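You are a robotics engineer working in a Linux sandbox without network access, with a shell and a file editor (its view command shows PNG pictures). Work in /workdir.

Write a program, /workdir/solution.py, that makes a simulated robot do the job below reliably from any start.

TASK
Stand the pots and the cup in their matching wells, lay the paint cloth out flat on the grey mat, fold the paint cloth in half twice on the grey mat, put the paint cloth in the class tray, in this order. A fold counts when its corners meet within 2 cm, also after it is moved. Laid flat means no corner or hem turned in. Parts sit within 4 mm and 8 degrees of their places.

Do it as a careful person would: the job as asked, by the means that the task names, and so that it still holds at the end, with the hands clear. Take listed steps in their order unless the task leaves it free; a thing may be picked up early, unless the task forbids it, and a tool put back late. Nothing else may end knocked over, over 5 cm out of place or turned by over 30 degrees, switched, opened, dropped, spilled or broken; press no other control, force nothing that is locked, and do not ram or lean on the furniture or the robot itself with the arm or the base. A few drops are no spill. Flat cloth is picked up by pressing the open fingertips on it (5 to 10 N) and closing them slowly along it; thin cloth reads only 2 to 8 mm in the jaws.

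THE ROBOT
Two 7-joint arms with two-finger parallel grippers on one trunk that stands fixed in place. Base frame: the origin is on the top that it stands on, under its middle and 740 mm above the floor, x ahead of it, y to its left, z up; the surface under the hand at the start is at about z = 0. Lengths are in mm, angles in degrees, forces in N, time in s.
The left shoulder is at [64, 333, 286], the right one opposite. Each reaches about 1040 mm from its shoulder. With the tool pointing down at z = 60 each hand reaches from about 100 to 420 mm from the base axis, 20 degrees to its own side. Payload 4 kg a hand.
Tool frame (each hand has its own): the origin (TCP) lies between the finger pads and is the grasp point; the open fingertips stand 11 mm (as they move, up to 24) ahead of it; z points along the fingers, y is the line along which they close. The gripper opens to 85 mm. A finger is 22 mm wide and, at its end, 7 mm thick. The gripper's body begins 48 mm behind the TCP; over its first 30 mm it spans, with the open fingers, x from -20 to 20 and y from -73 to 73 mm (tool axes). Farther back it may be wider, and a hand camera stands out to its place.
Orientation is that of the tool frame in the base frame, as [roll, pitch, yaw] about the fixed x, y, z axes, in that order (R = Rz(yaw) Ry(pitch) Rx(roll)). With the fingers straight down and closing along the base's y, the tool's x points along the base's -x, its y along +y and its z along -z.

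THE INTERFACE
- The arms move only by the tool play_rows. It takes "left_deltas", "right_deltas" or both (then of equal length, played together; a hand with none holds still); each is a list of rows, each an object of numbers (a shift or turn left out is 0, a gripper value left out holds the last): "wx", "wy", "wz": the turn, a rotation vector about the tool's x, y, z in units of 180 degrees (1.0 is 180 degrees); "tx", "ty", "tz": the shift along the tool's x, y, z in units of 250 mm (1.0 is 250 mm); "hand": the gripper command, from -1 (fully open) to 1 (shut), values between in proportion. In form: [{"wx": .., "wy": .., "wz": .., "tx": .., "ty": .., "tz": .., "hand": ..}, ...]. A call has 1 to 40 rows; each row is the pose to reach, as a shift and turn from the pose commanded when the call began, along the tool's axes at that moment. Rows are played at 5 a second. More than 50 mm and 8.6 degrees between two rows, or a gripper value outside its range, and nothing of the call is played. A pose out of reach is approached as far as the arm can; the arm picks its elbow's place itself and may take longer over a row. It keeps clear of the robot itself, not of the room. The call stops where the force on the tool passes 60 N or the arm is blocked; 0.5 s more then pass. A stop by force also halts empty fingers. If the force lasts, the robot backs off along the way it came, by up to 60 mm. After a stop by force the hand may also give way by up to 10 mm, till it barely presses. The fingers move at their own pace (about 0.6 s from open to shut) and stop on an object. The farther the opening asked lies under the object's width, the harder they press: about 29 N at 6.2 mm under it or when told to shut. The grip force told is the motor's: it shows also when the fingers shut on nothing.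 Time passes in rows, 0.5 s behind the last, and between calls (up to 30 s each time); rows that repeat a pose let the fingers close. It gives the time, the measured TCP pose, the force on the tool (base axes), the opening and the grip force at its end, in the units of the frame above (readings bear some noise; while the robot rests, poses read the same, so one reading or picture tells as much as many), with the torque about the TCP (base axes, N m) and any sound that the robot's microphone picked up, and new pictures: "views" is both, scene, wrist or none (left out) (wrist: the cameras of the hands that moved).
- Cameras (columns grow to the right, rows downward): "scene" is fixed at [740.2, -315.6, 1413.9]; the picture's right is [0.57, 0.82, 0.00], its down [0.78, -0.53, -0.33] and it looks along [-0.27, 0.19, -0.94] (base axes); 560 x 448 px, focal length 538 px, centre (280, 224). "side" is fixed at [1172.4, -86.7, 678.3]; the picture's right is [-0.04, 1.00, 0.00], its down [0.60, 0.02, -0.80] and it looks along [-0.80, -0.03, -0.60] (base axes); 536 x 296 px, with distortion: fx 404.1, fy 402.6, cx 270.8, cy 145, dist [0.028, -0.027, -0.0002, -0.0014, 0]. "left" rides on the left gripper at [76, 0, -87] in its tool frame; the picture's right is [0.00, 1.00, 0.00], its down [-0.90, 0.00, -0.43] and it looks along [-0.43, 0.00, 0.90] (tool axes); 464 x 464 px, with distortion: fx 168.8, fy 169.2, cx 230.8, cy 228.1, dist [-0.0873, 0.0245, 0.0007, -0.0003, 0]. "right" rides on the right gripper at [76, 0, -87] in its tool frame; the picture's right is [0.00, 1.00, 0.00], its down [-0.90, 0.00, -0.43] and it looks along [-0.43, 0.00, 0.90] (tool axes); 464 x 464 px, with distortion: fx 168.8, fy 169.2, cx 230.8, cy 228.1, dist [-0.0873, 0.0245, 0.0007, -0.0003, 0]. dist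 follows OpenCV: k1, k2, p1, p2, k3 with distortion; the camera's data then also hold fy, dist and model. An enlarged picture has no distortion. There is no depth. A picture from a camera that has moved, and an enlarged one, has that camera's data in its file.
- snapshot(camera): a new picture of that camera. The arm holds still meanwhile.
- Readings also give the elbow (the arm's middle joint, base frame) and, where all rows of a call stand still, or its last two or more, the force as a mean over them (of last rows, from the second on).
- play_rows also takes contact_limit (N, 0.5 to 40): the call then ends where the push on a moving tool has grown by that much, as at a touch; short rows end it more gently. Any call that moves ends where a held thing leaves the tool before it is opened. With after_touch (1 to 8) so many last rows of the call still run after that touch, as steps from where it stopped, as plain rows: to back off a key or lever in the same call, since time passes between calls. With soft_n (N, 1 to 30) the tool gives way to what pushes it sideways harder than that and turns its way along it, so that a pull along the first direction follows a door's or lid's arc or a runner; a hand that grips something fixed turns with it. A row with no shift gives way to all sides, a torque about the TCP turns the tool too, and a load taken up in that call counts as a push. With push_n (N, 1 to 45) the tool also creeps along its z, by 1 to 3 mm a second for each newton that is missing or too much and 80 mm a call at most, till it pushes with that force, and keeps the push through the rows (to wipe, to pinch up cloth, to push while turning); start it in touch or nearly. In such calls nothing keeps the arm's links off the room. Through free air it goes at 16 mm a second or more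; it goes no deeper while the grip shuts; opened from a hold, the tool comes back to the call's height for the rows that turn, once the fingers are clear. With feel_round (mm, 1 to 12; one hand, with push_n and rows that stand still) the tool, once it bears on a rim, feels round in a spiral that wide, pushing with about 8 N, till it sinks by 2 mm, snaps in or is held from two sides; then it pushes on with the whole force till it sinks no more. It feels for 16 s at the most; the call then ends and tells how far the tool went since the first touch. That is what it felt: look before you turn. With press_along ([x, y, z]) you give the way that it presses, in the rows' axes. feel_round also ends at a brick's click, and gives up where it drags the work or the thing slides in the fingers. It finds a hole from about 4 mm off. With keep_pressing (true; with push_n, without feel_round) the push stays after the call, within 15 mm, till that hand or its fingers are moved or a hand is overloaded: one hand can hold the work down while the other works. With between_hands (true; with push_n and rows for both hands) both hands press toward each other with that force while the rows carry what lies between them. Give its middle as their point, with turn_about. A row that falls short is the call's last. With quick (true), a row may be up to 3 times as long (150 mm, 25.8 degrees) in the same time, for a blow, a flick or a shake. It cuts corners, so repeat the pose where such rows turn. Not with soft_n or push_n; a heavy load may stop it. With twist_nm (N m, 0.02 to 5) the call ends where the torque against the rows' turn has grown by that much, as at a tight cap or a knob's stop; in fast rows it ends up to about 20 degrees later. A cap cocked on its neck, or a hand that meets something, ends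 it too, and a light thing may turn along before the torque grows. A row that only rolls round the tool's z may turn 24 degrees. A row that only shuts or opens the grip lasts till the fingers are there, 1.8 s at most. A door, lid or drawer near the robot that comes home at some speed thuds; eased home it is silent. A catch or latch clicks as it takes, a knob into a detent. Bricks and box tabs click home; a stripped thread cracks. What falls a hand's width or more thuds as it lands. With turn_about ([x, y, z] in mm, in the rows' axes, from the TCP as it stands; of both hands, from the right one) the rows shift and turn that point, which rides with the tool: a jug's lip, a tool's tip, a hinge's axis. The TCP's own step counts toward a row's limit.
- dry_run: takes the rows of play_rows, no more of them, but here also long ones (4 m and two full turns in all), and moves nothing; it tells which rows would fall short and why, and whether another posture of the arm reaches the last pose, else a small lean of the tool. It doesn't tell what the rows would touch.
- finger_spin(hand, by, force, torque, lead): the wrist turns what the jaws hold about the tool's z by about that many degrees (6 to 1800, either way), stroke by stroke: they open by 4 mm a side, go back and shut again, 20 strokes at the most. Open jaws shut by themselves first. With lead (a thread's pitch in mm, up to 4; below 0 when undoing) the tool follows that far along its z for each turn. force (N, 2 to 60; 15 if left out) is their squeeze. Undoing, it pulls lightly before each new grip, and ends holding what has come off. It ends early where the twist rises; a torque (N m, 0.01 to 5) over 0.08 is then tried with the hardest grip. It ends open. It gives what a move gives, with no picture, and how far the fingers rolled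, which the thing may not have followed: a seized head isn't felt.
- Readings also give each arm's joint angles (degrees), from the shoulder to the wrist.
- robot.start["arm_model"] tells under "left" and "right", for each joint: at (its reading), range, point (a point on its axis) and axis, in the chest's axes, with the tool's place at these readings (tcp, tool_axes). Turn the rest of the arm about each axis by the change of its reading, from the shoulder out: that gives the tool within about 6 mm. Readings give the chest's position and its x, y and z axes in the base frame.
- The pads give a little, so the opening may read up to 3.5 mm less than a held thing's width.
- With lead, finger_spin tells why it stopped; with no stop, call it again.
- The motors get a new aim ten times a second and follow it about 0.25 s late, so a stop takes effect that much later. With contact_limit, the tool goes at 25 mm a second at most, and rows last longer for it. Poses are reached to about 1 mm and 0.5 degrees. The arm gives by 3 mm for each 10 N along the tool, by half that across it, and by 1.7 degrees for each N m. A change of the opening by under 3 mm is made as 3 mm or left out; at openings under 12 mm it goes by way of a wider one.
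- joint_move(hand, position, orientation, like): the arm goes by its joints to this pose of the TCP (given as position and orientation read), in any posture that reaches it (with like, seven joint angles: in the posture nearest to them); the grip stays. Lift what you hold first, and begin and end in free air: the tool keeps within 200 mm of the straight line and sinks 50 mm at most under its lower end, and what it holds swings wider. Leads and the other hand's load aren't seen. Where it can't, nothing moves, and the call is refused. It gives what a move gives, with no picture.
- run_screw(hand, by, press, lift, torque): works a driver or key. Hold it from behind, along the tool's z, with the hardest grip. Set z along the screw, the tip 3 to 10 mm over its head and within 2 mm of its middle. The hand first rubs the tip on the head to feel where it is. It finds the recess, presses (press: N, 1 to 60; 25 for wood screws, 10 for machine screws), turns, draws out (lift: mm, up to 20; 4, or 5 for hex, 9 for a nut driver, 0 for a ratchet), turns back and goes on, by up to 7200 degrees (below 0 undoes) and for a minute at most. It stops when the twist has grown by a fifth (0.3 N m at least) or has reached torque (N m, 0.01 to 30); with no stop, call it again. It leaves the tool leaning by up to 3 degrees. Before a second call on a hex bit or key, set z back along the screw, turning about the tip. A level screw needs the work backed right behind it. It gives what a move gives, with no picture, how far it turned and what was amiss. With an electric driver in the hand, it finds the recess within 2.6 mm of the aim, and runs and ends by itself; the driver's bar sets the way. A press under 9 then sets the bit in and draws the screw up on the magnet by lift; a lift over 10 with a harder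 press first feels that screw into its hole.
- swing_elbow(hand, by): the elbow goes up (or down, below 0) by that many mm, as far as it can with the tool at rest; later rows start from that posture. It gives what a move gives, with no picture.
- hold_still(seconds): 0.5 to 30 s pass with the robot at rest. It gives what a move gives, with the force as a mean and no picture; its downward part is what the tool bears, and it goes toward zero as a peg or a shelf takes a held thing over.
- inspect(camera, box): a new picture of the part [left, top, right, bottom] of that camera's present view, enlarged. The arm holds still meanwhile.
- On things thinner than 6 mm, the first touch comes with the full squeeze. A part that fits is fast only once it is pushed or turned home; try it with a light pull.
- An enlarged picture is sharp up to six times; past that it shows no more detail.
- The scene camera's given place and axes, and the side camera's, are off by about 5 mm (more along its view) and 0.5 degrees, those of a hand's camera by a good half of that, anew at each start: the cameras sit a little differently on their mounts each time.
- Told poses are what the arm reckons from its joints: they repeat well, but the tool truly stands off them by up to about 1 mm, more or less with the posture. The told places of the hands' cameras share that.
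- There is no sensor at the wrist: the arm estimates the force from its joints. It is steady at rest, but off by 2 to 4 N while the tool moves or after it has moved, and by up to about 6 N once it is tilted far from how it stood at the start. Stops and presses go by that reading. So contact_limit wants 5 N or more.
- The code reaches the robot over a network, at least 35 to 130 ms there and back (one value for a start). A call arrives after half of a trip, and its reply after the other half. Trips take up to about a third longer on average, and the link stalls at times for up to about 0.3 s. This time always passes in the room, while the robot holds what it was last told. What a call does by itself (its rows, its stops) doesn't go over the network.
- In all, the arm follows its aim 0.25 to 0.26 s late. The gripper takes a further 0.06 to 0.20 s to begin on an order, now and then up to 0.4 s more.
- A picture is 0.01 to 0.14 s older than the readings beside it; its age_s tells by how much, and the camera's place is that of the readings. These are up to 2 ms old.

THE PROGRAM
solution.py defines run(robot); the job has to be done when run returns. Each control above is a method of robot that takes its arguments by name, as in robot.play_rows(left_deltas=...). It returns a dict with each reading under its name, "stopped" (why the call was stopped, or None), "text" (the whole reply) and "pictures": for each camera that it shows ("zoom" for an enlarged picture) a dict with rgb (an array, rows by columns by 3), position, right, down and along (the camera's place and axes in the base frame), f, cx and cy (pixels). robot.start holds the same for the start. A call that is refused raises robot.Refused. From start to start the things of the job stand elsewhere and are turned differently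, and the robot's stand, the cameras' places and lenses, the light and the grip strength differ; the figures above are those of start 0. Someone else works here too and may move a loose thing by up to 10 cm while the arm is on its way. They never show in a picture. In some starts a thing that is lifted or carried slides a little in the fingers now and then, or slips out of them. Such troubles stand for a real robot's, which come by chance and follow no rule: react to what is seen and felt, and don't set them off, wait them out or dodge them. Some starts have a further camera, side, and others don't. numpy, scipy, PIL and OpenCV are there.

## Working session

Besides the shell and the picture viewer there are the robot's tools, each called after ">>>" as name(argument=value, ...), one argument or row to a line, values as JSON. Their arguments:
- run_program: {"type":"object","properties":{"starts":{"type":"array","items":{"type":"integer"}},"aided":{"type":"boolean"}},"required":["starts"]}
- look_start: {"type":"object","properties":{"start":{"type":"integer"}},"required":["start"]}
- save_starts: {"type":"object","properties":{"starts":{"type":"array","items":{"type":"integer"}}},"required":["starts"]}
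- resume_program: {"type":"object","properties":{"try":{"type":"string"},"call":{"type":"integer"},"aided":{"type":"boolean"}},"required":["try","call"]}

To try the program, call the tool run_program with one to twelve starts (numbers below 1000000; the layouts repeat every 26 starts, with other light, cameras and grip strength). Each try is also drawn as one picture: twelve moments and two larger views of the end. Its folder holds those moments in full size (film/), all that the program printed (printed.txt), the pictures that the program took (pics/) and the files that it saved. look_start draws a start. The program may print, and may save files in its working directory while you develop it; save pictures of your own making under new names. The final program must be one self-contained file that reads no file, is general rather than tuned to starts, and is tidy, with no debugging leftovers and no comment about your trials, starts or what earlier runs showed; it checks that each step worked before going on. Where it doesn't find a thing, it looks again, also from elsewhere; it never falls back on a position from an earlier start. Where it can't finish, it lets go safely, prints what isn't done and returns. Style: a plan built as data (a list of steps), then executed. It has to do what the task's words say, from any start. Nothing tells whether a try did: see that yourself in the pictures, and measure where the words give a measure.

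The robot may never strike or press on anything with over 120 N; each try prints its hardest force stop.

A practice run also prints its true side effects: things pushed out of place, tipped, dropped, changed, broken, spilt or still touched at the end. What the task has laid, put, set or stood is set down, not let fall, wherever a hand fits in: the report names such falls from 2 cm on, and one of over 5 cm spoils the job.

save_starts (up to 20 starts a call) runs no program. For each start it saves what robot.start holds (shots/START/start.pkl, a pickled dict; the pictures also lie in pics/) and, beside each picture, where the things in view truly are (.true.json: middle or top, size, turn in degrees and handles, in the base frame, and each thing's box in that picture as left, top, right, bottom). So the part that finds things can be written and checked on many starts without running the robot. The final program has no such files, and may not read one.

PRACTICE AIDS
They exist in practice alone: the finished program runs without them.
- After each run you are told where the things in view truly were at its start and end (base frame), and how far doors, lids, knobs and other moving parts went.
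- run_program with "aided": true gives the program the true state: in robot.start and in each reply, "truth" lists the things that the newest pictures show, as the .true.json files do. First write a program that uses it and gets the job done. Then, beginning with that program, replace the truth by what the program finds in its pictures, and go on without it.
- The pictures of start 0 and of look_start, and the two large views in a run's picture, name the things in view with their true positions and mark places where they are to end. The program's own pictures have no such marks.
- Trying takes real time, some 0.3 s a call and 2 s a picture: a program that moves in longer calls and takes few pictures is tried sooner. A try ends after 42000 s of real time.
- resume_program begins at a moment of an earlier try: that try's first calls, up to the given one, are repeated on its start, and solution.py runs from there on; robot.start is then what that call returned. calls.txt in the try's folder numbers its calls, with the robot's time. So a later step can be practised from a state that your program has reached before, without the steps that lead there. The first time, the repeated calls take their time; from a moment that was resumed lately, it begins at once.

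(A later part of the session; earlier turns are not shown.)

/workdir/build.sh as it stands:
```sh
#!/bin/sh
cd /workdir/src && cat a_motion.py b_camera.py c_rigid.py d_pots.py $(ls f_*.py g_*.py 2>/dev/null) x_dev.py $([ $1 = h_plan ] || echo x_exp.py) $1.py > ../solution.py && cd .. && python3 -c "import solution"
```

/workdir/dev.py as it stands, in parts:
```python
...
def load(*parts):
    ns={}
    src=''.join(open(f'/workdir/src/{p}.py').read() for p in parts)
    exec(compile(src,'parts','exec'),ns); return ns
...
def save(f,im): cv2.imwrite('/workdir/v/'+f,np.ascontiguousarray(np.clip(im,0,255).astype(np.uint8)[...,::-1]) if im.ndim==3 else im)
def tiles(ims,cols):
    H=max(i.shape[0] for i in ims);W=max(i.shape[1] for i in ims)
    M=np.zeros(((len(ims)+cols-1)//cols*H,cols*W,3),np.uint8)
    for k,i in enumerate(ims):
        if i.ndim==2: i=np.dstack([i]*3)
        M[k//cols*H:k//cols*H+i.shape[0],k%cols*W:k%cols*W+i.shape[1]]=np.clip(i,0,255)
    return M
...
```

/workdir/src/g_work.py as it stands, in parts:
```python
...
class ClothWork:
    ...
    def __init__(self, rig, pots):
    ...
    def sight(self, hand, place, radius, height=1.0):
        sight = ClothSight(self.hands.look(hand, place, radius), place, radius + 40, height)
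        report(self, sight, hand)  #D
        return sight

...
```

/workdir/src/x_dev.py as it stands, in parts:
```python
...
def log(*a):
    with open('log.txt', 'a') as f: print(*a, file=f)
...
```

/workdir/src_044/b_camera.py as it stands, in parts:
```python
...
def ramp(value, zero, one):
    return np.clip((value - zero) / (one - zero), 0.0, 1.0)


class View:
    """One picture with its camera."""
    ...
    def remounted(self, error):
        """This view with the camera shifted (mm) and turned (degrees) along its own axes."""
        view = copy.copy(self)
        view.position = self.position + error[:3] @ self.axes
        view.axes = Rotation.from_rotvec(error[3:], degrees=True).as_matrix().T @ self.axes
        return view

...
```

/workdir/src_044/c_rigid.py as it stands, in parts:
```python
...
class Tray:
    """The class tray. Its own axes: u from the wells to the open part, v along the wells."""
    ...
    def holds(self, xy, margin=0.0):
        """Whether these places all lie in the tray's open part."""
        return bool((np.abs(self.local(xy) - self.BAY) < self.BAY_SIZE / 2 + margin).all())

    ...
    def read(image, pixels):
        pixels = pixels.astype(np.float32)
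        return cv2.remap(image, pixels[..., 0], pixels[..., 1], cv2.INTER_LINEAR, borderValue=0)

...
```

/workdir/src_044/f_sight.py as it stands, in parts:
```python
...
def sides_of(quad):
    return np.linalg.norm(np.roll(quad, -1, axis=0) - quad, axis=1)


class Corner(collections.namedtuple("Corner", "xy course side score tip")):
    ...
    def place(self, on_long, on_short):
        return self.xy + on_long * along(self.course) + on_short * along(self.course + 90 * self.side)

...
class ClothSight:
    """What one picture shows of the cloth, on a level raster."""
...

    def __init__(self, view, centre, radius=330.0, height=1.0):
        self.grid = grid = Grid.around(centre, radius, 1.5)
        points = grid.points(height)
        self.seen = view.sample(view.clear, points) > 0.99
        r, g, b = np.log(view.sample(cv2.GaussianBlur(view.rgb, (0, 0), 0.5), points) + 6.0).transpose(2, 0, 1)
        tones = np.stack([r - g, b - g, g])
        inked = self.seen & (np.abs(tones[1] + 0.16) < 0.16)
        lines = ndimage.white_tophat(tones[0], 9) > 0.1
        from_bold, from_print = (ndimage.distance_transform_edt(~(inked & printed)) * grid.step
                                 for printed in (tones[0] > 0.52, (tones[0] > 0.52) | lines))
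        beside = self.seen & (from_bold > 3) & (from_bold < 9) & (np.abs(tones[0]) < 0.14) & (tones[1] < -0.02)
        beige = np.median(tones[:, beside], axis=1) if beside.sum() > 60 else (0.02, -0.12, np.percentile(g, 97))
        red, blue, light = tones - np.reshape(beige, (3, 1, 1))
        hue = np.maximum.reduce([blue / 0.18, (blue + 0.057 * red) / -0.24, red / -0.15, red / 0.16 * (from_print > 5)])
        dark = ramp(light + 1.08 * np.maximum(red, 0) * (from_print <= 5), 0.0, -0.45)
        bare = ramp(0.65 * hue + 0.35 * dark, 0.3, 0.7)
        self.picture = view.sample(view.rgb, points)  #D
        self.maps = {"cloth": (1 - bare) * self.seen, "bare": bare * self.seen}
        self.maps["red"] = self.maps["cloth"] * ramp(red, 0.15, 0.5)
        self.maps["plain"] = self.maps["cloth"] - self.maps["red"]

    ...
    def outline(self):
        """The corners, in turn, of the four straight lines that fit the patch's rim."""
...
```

View /workdir/v/a.png

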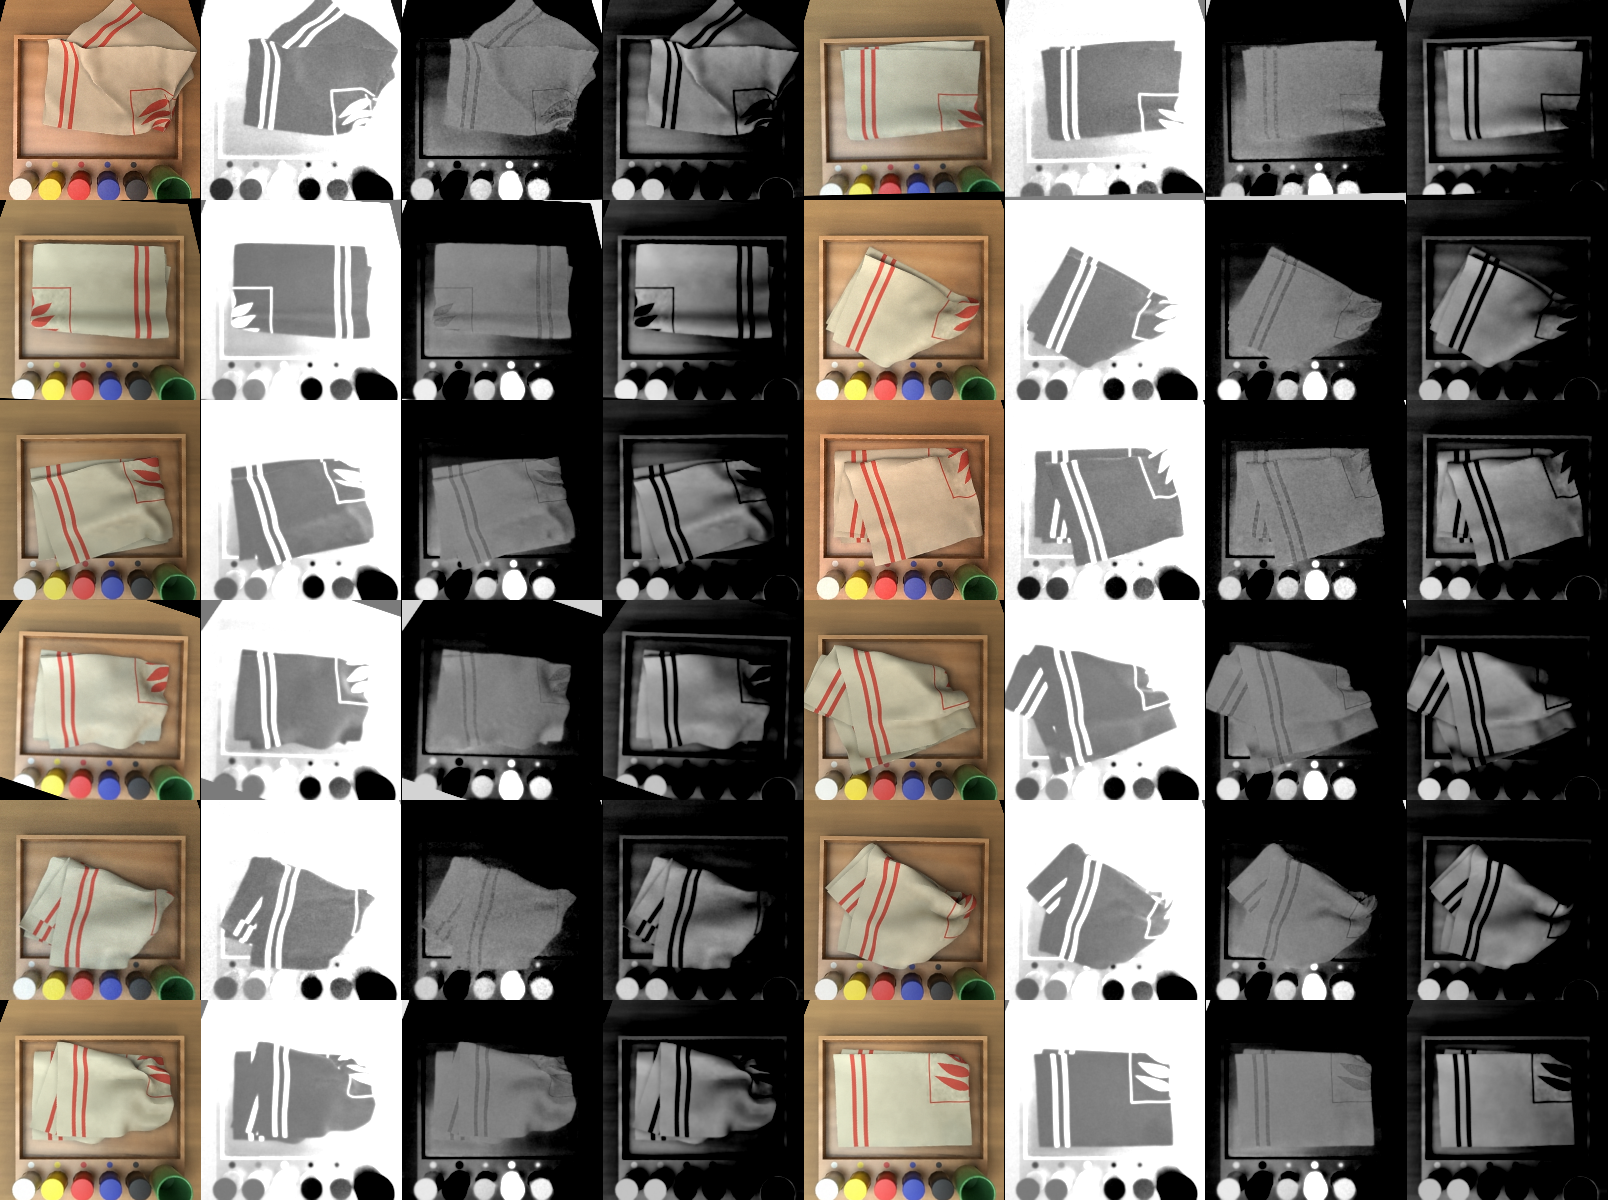

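```bash
cd /workdir; python3 - <<'E'
p='src/f_sight.py'; s=open(p).read()
s=s.replace("def __init__(self, view, centre, radius=330.0, height=1.0):","def __init__(self, view, centre, radius, height, in_tray=False):")
s=s.replace("        hue = np.maximum.reduce([blue / 0.18, (blue + 0.057 * red) / -0.24, red / -0.15, red / 0.16 * (from_print > 5)])",
"        wood = red / (0.065 if in_tray else 0.16) * (from_print > 5)\n        hue = np.maximum.reduce([blue / 0.18, (blue + 0.057 * red) / -0.24, red / -0.15, wood])")
open(p,'w').write(s)
p='src/g_work.py'; s=open(p).read()
s=s.replace("place, radius + 40, height)","place, radius + 40, height, self.pots.tray.holds(place))")
open(p,'w').write(s)
E
./build.sh e23; cat > t23.py <<'E'
import json,numpy as np,cv2,dev,solution as S
ims=[]
for d,f,tc,yaw,mt in json.load(open('tray_pics.json')):
    T=S.Tray(tc,yaw,[]); c=T.place(T.BAY)
    s=S.ClothSight(S.View(dev.pic(f),85).remounted(np.array(mt)),c,150,10,True); im=s.picture.copy()
    im[s.patch&~S.ndimage.binary_erosion(s.patch)]=(0,0,255); ims.append(im[::-1,::-1])
    print(d,S.sides_of(s.outline()).round(1))
dev.save('a.png',dev.tiles(ims,6))
E
python3 t23.py | tail -3; python3 st.py 037 | cut -c1-420 | grep -v "^   FLAT.*XX"
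```

```text
runs/037_start5 [126.2 174.6 183.6 214.2]
runs/037_start7 [ 96.5 205.1 162.2 213.2]
runs/045_start7 [200.6 133.3 201.3 150.3]
1: pots@174 pL2.9 pR3.6 S440 pR2.9 S373 !noway pL5.2 S395 pL3.1 S374 pL3.1 S191 pL10.4 S437 pL2.9 S376 !noway pR6.0 S432 pR3.1 S376 
   FLAT#14@601 pL3.1/R2.9 F#15[6,4,5,2](393,386,393) pR6.0/L6.8 F#16[2,7,14,13](10,12,17) F#17[2,8,14,11](10,10,18) F#18[0,6,13,7](9,8,17) F#19[-4,3,22,-2](9,22,33) END 776.6 6313
4: pots@135 pL3.6 pR7.2 S306 pL3.2 S432 pR2.9 S334 pR2.5 S367 !noway pL2.5 S408 pL2.9 S380 
   FLAT#10@423 pL3.2/R3.2 F#11[2,4,11,2](397,394,398) pR4.0/L3.2 F#12[4,5,10,16](10,12,35) F#13[1,1,32,32](14,42,67) F#14[4,2,40,38](20,58,81) F#15[-6,6,51,40](20,69,90) F#16[34,-22,10,-1](22,57,81) END 601.6 5204
5: pots@139 pL2.4 pR4.8 S437 pL4.4 pR4.0 S437 pL2.4 S373 !noway pR7.2 S436 pR4.0 S410 pL3.2/R5.2 S373 !noway pR3.6 S438 pL2.4/R1.6 S263 
   FLAT#17@569 pR2.4/L2.4 F#18[9,0,12,4](395,392,398) pR4.4/L4.0 F#19[-7,5,54,72](16,8,99) F#20[-6,8,53,74](17,8,100) F#21[-8,9,54,72](16,8,100) F#22[-17,5,60,79](16,9,103) F#23[51,5,1,5](6,12,100) END 738.4 6026
6: pots@138 pL3.6 pR2.7 S431 pL2.4 pR2.4 S436 pL7.2/R3.3 S381 !noway pL4.8 S438 pL2.4 S438 pL3.9 S393 pL4.8 S392 pL2.1 S186 pR9.6 S437 pL2.7 S417 pR3.3 S385 !noway pL2.7 S438 pL2.7/R3.9 S363 !noway pR4.5 S432 pR4.5 S435 pR2.4 S364 TROUBLE time END 822.3 7163
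7: pots@146 pL3.6 pR3.9 S412 pL4.8/R3.9 S244 
   FLAT#6@288 pL2.7/R3.3 F#7[10,3,10,1](395,396,398) pR4.5/L4.8 F#8[2,8,4,9](9,5,15) F#9[0,7,5,7](7,5,15) F#10[1,0,3,18](23,0,36) F#11[0,13,13,22](48,20,57) F#12[40,27,-37,8](35,21,40) END 465.3 3359
8: pots@216 pL7.7 pR5.1 S439 pL4.8 pR5.6 S439 pL3.5 !lost pL4.8 S438 pL6.7 S389 pL3.5 S369 pL4.5 S169 pR7.7 S423 pL8.0 pR6.7 !lost pR8.0 S438 pL2.9 S364 !noway pR4.5 S438 pL1.9 !lost pR2.4 !lost TROUBLE time END 880.9 7179
13: pots@169 pL3.5 pR2.7 S354 pL2.7/R2.7 S247 
   FLAT#6@326 pR2.7/L2.7 F#7[10,2,5,2](390,390,392) pR2.4/L4.3 F#8[1,7,7,8](8,10,10) F#9[1,1,6,8](3,8,9) F#10[-2,-7,6,9](2,8,8) F#11[-4,-4,10,7](25,5,30) F#12[44,43,-12,-18](29,3,36) END 506.4 3765
16: pots@153 pL2.9 pR3.6 S439 !noway pR2.9 S439 pL3.2 pR3.2 S436 pL7.2 S362 !noway pL1.1 S440 pR6.5 S440 pL3.2 pR3.2 S440 pL2.9 S217 pR4.0 S387 pR2.9 S255 
   FLAT#20@700 pL2.9/R3.2 F#21[12,2,4,1](389,392,392) pR4.0/L6.8 F#22[3,8,4,5](7,5,10) F#23[0,10,7,7](4,5,14) F#24[1,4,5,13](6,4,16) END 834.9 7014
17: pots@391 pL2.8 pR4.4 S439 pR4.0 S362 pR8.0 S374 !noway pR3.6 S439 pL2.4 pR4.0 S437 pR2.8 S372 pL2.4/R3.2 S372 
   FLAT#14@829 pL2.4/R5.2 F#15[7,1,12,1](398,394,402) pR3.6/L6.4 F#16[3,5,-2,18](2,15,31) F#17[-8,3,10,19](1,15,41) F#18[-2,4,16,35](11,28,55) F#19[-9,-9,22,38](10,28,54) F#20[64,46,-5,0](11,61,81) END 1012.3 6888
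20: pots@134 pL3.6 pR4.4 S439 pL4.0 !lost pL5.1 S432 pR6.1 S373 pR4.0 S378 pL6.8/R4.4 S377 !noway pL4.4 S431 pL3.6 pR5.1 S438 pR2.5 S211 pL3.2 S408 pR5.1 S369 
   FLAT#18@663 pL3.6/R3.2 F#19[10,0,2,4](388,386,389) pR5.5/L6.5 F#20[5,10,20,28](39,30,56) F#21[0,12,22,30](39,31,55) F#22[-5,7,28,33](40,26,58) F#23[-15,-16,37,43](42,25,57) END 809.0 7024
22: pots@172 pR2.0 pL2.3 S400 pR3.5 S360 pL3.5/R2.3 S376 
   FLAT#7@346 pL2.3/R2.3 F#8[4,5,9,2](397,394,398) pR4.3/L4.3 F#9[2,8,6,6](5,10,12) F#10[1,5,6,9](5,7,12) F#11[-3,-1,7,11](5,5,12) F#12[-16,-2,12,9](4,14,22) F#13[26,6,-18,-2](5,50,50) END 505.6 3901
31: pots@151 pL3.2 pR2.3 S439 pL2.3 pR4.0 S439 pL2.3 pR2.3 S439 pL2.3 pR2.3 S437 pL5.2 S431 pL3.6 S411 pL10.8 S400 pL7.2/R4.4 S370 
   FLAT#18@603 pL3.2/R2.3 F#19[8,2,6,3](393,389,395) pR3.6/L4.8 F#20[-12,1,102,112](7,29,129) F#21[-12,9,104,118](6,27,130) F#22[-17,-1,115,115](2,32,133) F#23[-10,28,81,29](3,29,137) F#24[27,8,106,-19](8,23,128) END 778.0 6237
```

View /workdir/v/a.png

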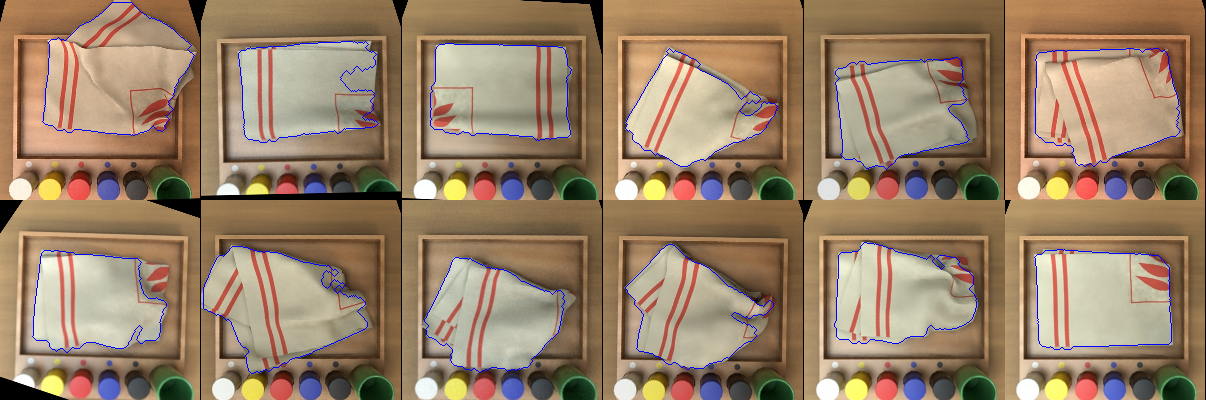

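```bash
cd /workdir; python3 - <<'E'
p='src/f_sight.py'; s=open(p).read()
s=s.replace("        wood = red / (0.065 if in_tray else 0.16) * (from_print > 5)\n        hue = np.maximum.reduce([blue / 0.18, (blue + 0.057 * red) / -0.24, red / -0.15, wood])",
"        hue = np.maximum.reduce([blue / 0.18, (blue + 0.057 * red) / -0.24, red / -0.15, red / 0.16 * (from_print > 5)])")
s=s.replace("        bare = ramp(0.65 * hue + 0.35 * dark, 0.3, 0.7)\n","        bare = ramp(0.65 * hue + 0.35 * dark, 0.3, 0.7)\n        if in_tray:\n            bare = np.maximum(ramp(hue, 0.8, 1.2), ramp(red + 0.04 * np.minimum(light, 0), 0.035, 0.075) * (from_print > 2.5))\n")
open(p,'w').write(s)
E
./build.sh e23; python3 t23.py | tail -1
```

```text
runs/045_start7 [201.8 136.5 202.6 149.4]
```

View /workdir/v/a.png

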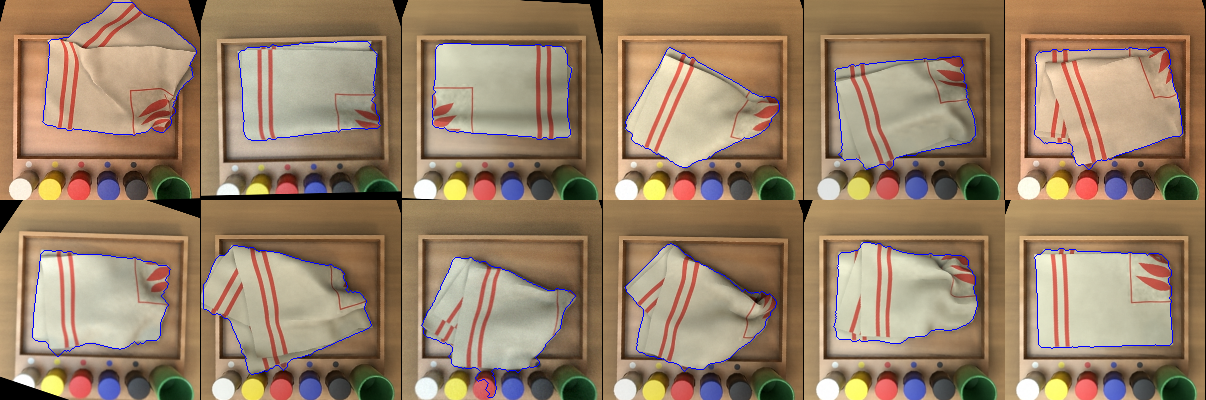

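```bash
cd /workdir; cat > t24.py <<'E'
import sys,glob,re,cv2,dev,numpy as np
run=sys.argv[1]; lo,hi=int(sys.argv[2]),int(sys.argv[3]); ims=[]
for d in sorted(glob.glob(f'runs/{run}_start*'),key=lambda d:int(d.split('start')[1])):
    L=[l for l in open(d+'/log.txt') if l.startswith(('SPAN','SIGHT'))]
    for k,l in enumerate(L[:-1]):
        if l.startswith('SPAN') and lo<=int(re.search(r' (\d+) ',l)[1])<=hi and L[k+1].startswith('SIGHT'):
            n=int(L[k+1].split()[1]); im=cv2.imread(f'{d}/sight{n:02d}.png')[...,::-1]; im=cv2.resize(im,(228,228),interpolation=cv2.INTER_AREA)
            nx=[re.search(r' (\d+) ',x)[1] for x in L[k+1:] if x.startswith('SPAN')][:1]
            cv2.putText(im,f"{d.split('start')[1]}#{n} {re.search(r' ([0-9]+) ',l)[1]}>{nx}",(2,11),0,0.4,(255,255,0),1); ims.append(im)
print(len(ims)); dev.save('a.png',dev.tiles(ims[:int(sys.argv[4])],7))
E
python3 t24.py 037 400 445 42
```

```text
48
```

View /workdir/v/a.png

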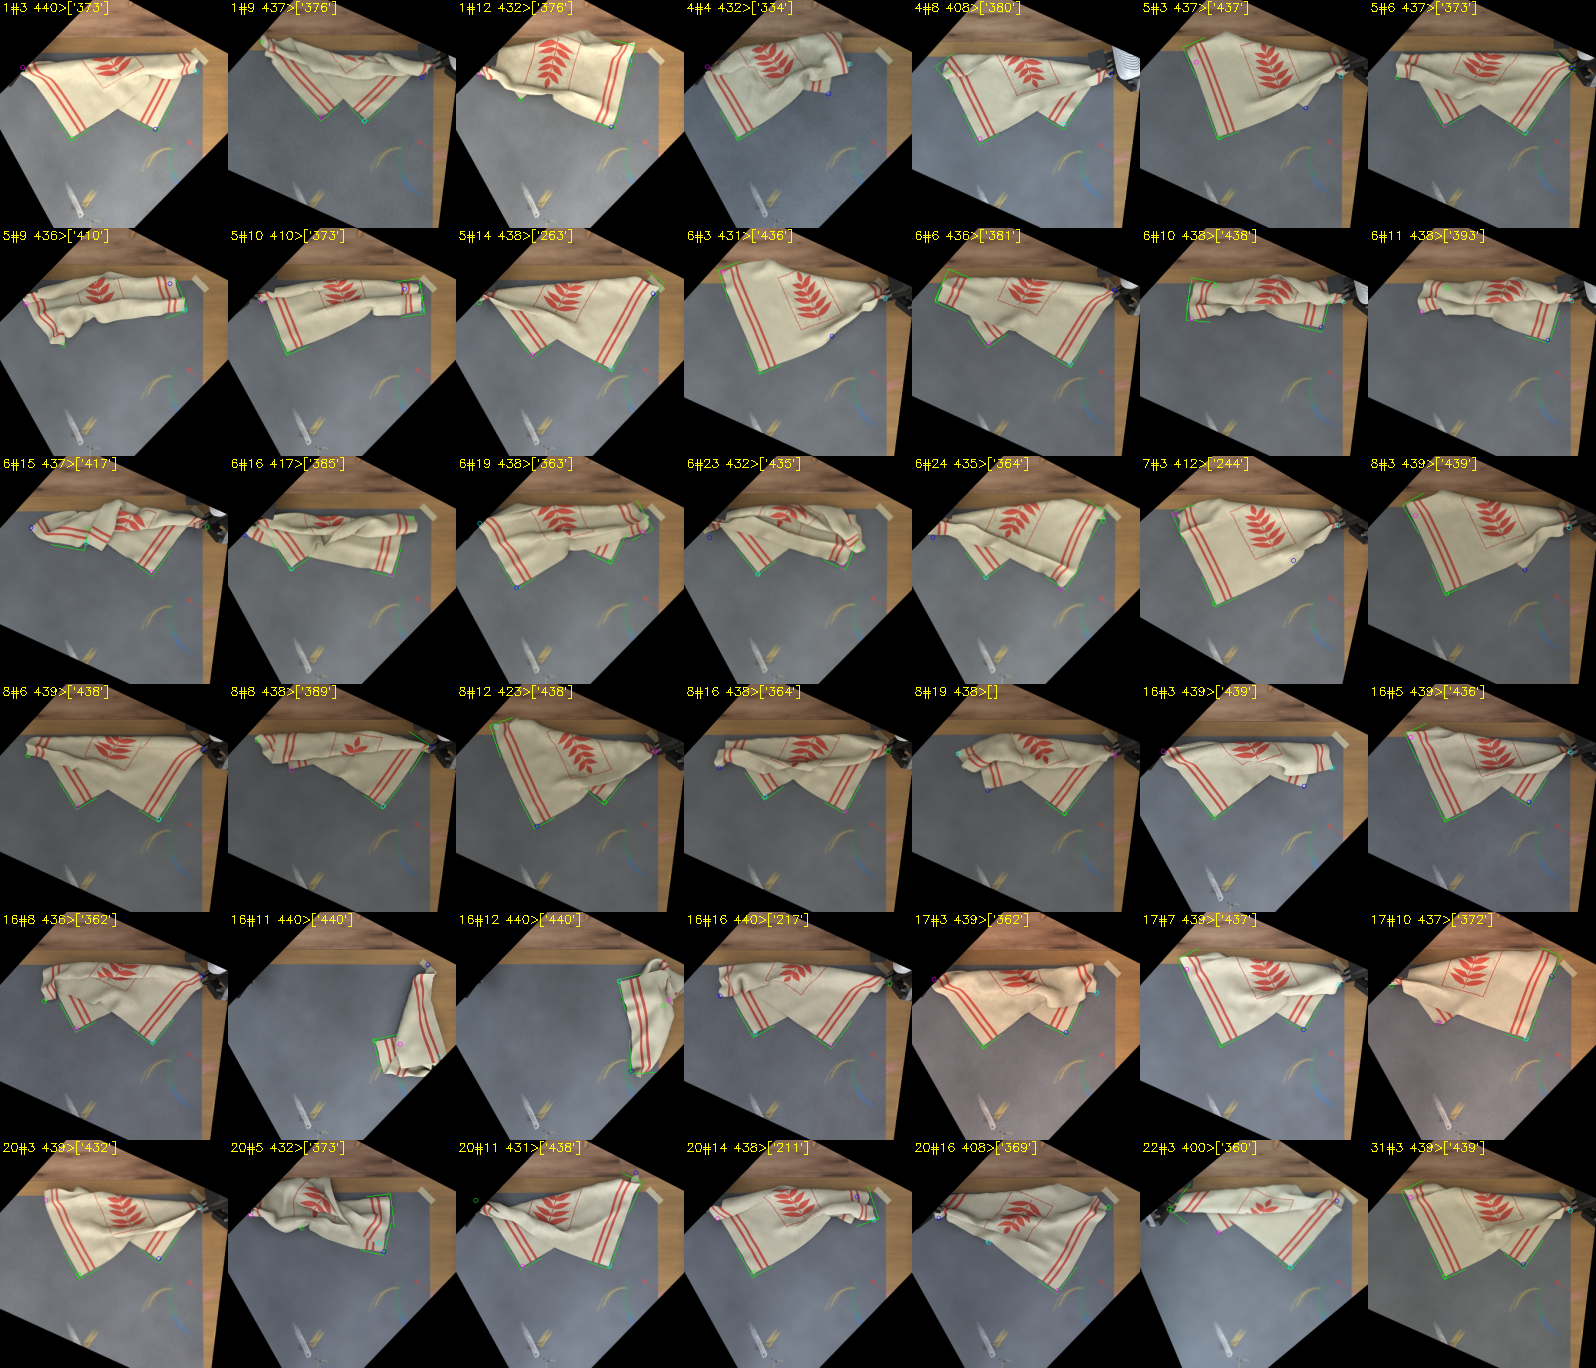

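```bash
cd /workdir; python3 st.py 034 | cut -c1-330 | sed 's/pots@.*//' | tr -s '\n' | grep -v "^[0-9]*: $" | head -60
```

```text
   FLAT#7@329 pR3.1/L3.1 F#8[10,5,9,2](5,2,278) pR3.9 pL3.9 F#9[1,4,7,16](15,21,28) SETBACK
   pL12.0 !noway !noway !noway pL9.1 !noway !noway !noway pL7.3 !noway TROUBLE time END 688.1 6321
   FLAT#6@309 pR3.6/L2.9 F#7[8,2,5,4](2,2,276) pR7.2 pL4.7 F#8[-2,-5,8,5](19,5,24) pL8.6/R7.6 F#9[14,28,4,28](6,6,14) SETBACK
   F#10[33,-21,10,39](6,6,14) pR5.0 pL2.5 S233 pR2.9 S311 pL2.9 S385 !noway pR2.9 S438 pL3.6 S376 TROUBLE time END 671.2 6202
   FLAT#9@360 pR2.4/L2.4 F#10[7,2,7,5](5,3,279) pR7.6 pL5.6 F#11[6,37,32,101](165,130,165) SETBACK
   pL3.6 pR4.0 S376 !noway !noway !noway pL4.8 pR2.8 S388 pL2.4 S331 pL2.4 S221 pR2.4 S422 TROUBLE time END 694.6 6147
   FLAT#6@279 pR2.4/L2.4 F#7[6,1,9,6](7,1,277) pR8.4 pL4.5 F#8[-1,-8,11,30](45,1,45) SETBACK
   pL3.6 pR3.3 S425 pL2.7 S370 
   FLAT#14@483 pR3.9/L2.4 F#15[7,-12,16,-4](11,9,285) SETBACK
   pL2.7 !noway !noway !noway pL4.8 pR4.5 S333 TROUBLE time END 726.4 6249
   FLAT#6@291 pR2.4/L2.4 F#7[8,2,5,3](1,5,278) pL3.6 pR6.0 F#8[3,5,3,4](4,11,13) pL12.0/R10.8 F#9[11,57,7,77](187,201,206) SETBACK
   F#10[20,7,4,65](187,201,206) pR2.4 pL3.6 S415 pL9.6/R3.9 S376 
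   FLAT#17@533 pR3.6/L2.7 F#18[8,4,11,1](5,5,280) pL5.1 pR4.5 F#19[1,4,16,-3](17,3,44) pL9.6/R4.5 F#20[21,59,3,50](21,2,32) SETBACK
   F#21[27,55,7,57](21,2,32) pR6.0 !noway TROUBLE time END 724.3 6228
   FLAT#8@371 pR3.5/L3.5 F#9[8,2,8,4](4,3,279) pR3.5 pL6.7 F#10[-1,-3,16,20](31,2,31) SETBACK
   pL7.7 !noway !noway !noway pL12.0 !noway !noway !noway pL13.6 TROUBLE time END 697.7 6334
   FLAT#12@532 pR4.0/L3.6 F#13[8,4,5,1](3,3,277) pR8.4 pL6.0 F#14[-1,-4,9,12](4,27,32) SETBACK
   pL8.8 TROUBLE time END 673.0 6294
   FLAT#12@485 pR2.9/L3.2 F#13[9,3,4,2](1,1,275) pR7.2 pL7.9 F#14[0,-13,13,33](54,1,54) SETBACK
   pL8.6 !noway !noway !noway pL10.8 TROUBLE time END 704.9 6306
   FLAT#8@359 pR3.6/L2.4 F#9[3,3,9,1](5,4,278) pR6.4 pL6.0 F#10[-5,-2,8,9](2,23,23) pL3.6/R12.8 F#12[-12,10,52,130](134,119,134) SETBACK
   F#13[-6,14,55,134](134,119,134) pR11.2 pL4.0 S377 pR20.0 !lost !noway !noway pL5.2 pR12.0 S333 pL7.2 S402 TROUBLE time END 701.1 6188
   FLAT#7@323 pR2.5/L4.4 F#8[11,6,7,1](6,1,279) pR6.1 pL8.0 F#9[-1,3,8,19](20,18,35) SETBACK
   pL5.5 !noway !noway !noway pL5.5 !noway !noway !noway pL4.0 pR6.1 S359 pL5.1 S328 TROUBLE time END 709.5 6340
   FLAT#9@407 pL2.3/R3.2 F#10[11,2,5,4](3,2,276) pR4.9 pL7.2 F#11[-1,-5,10,36](52,3,52) SETBACK
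   pL12.8 !noway !noway !noway pR8.7 !noway !noway TROUBLE time END 680.4 6212
```

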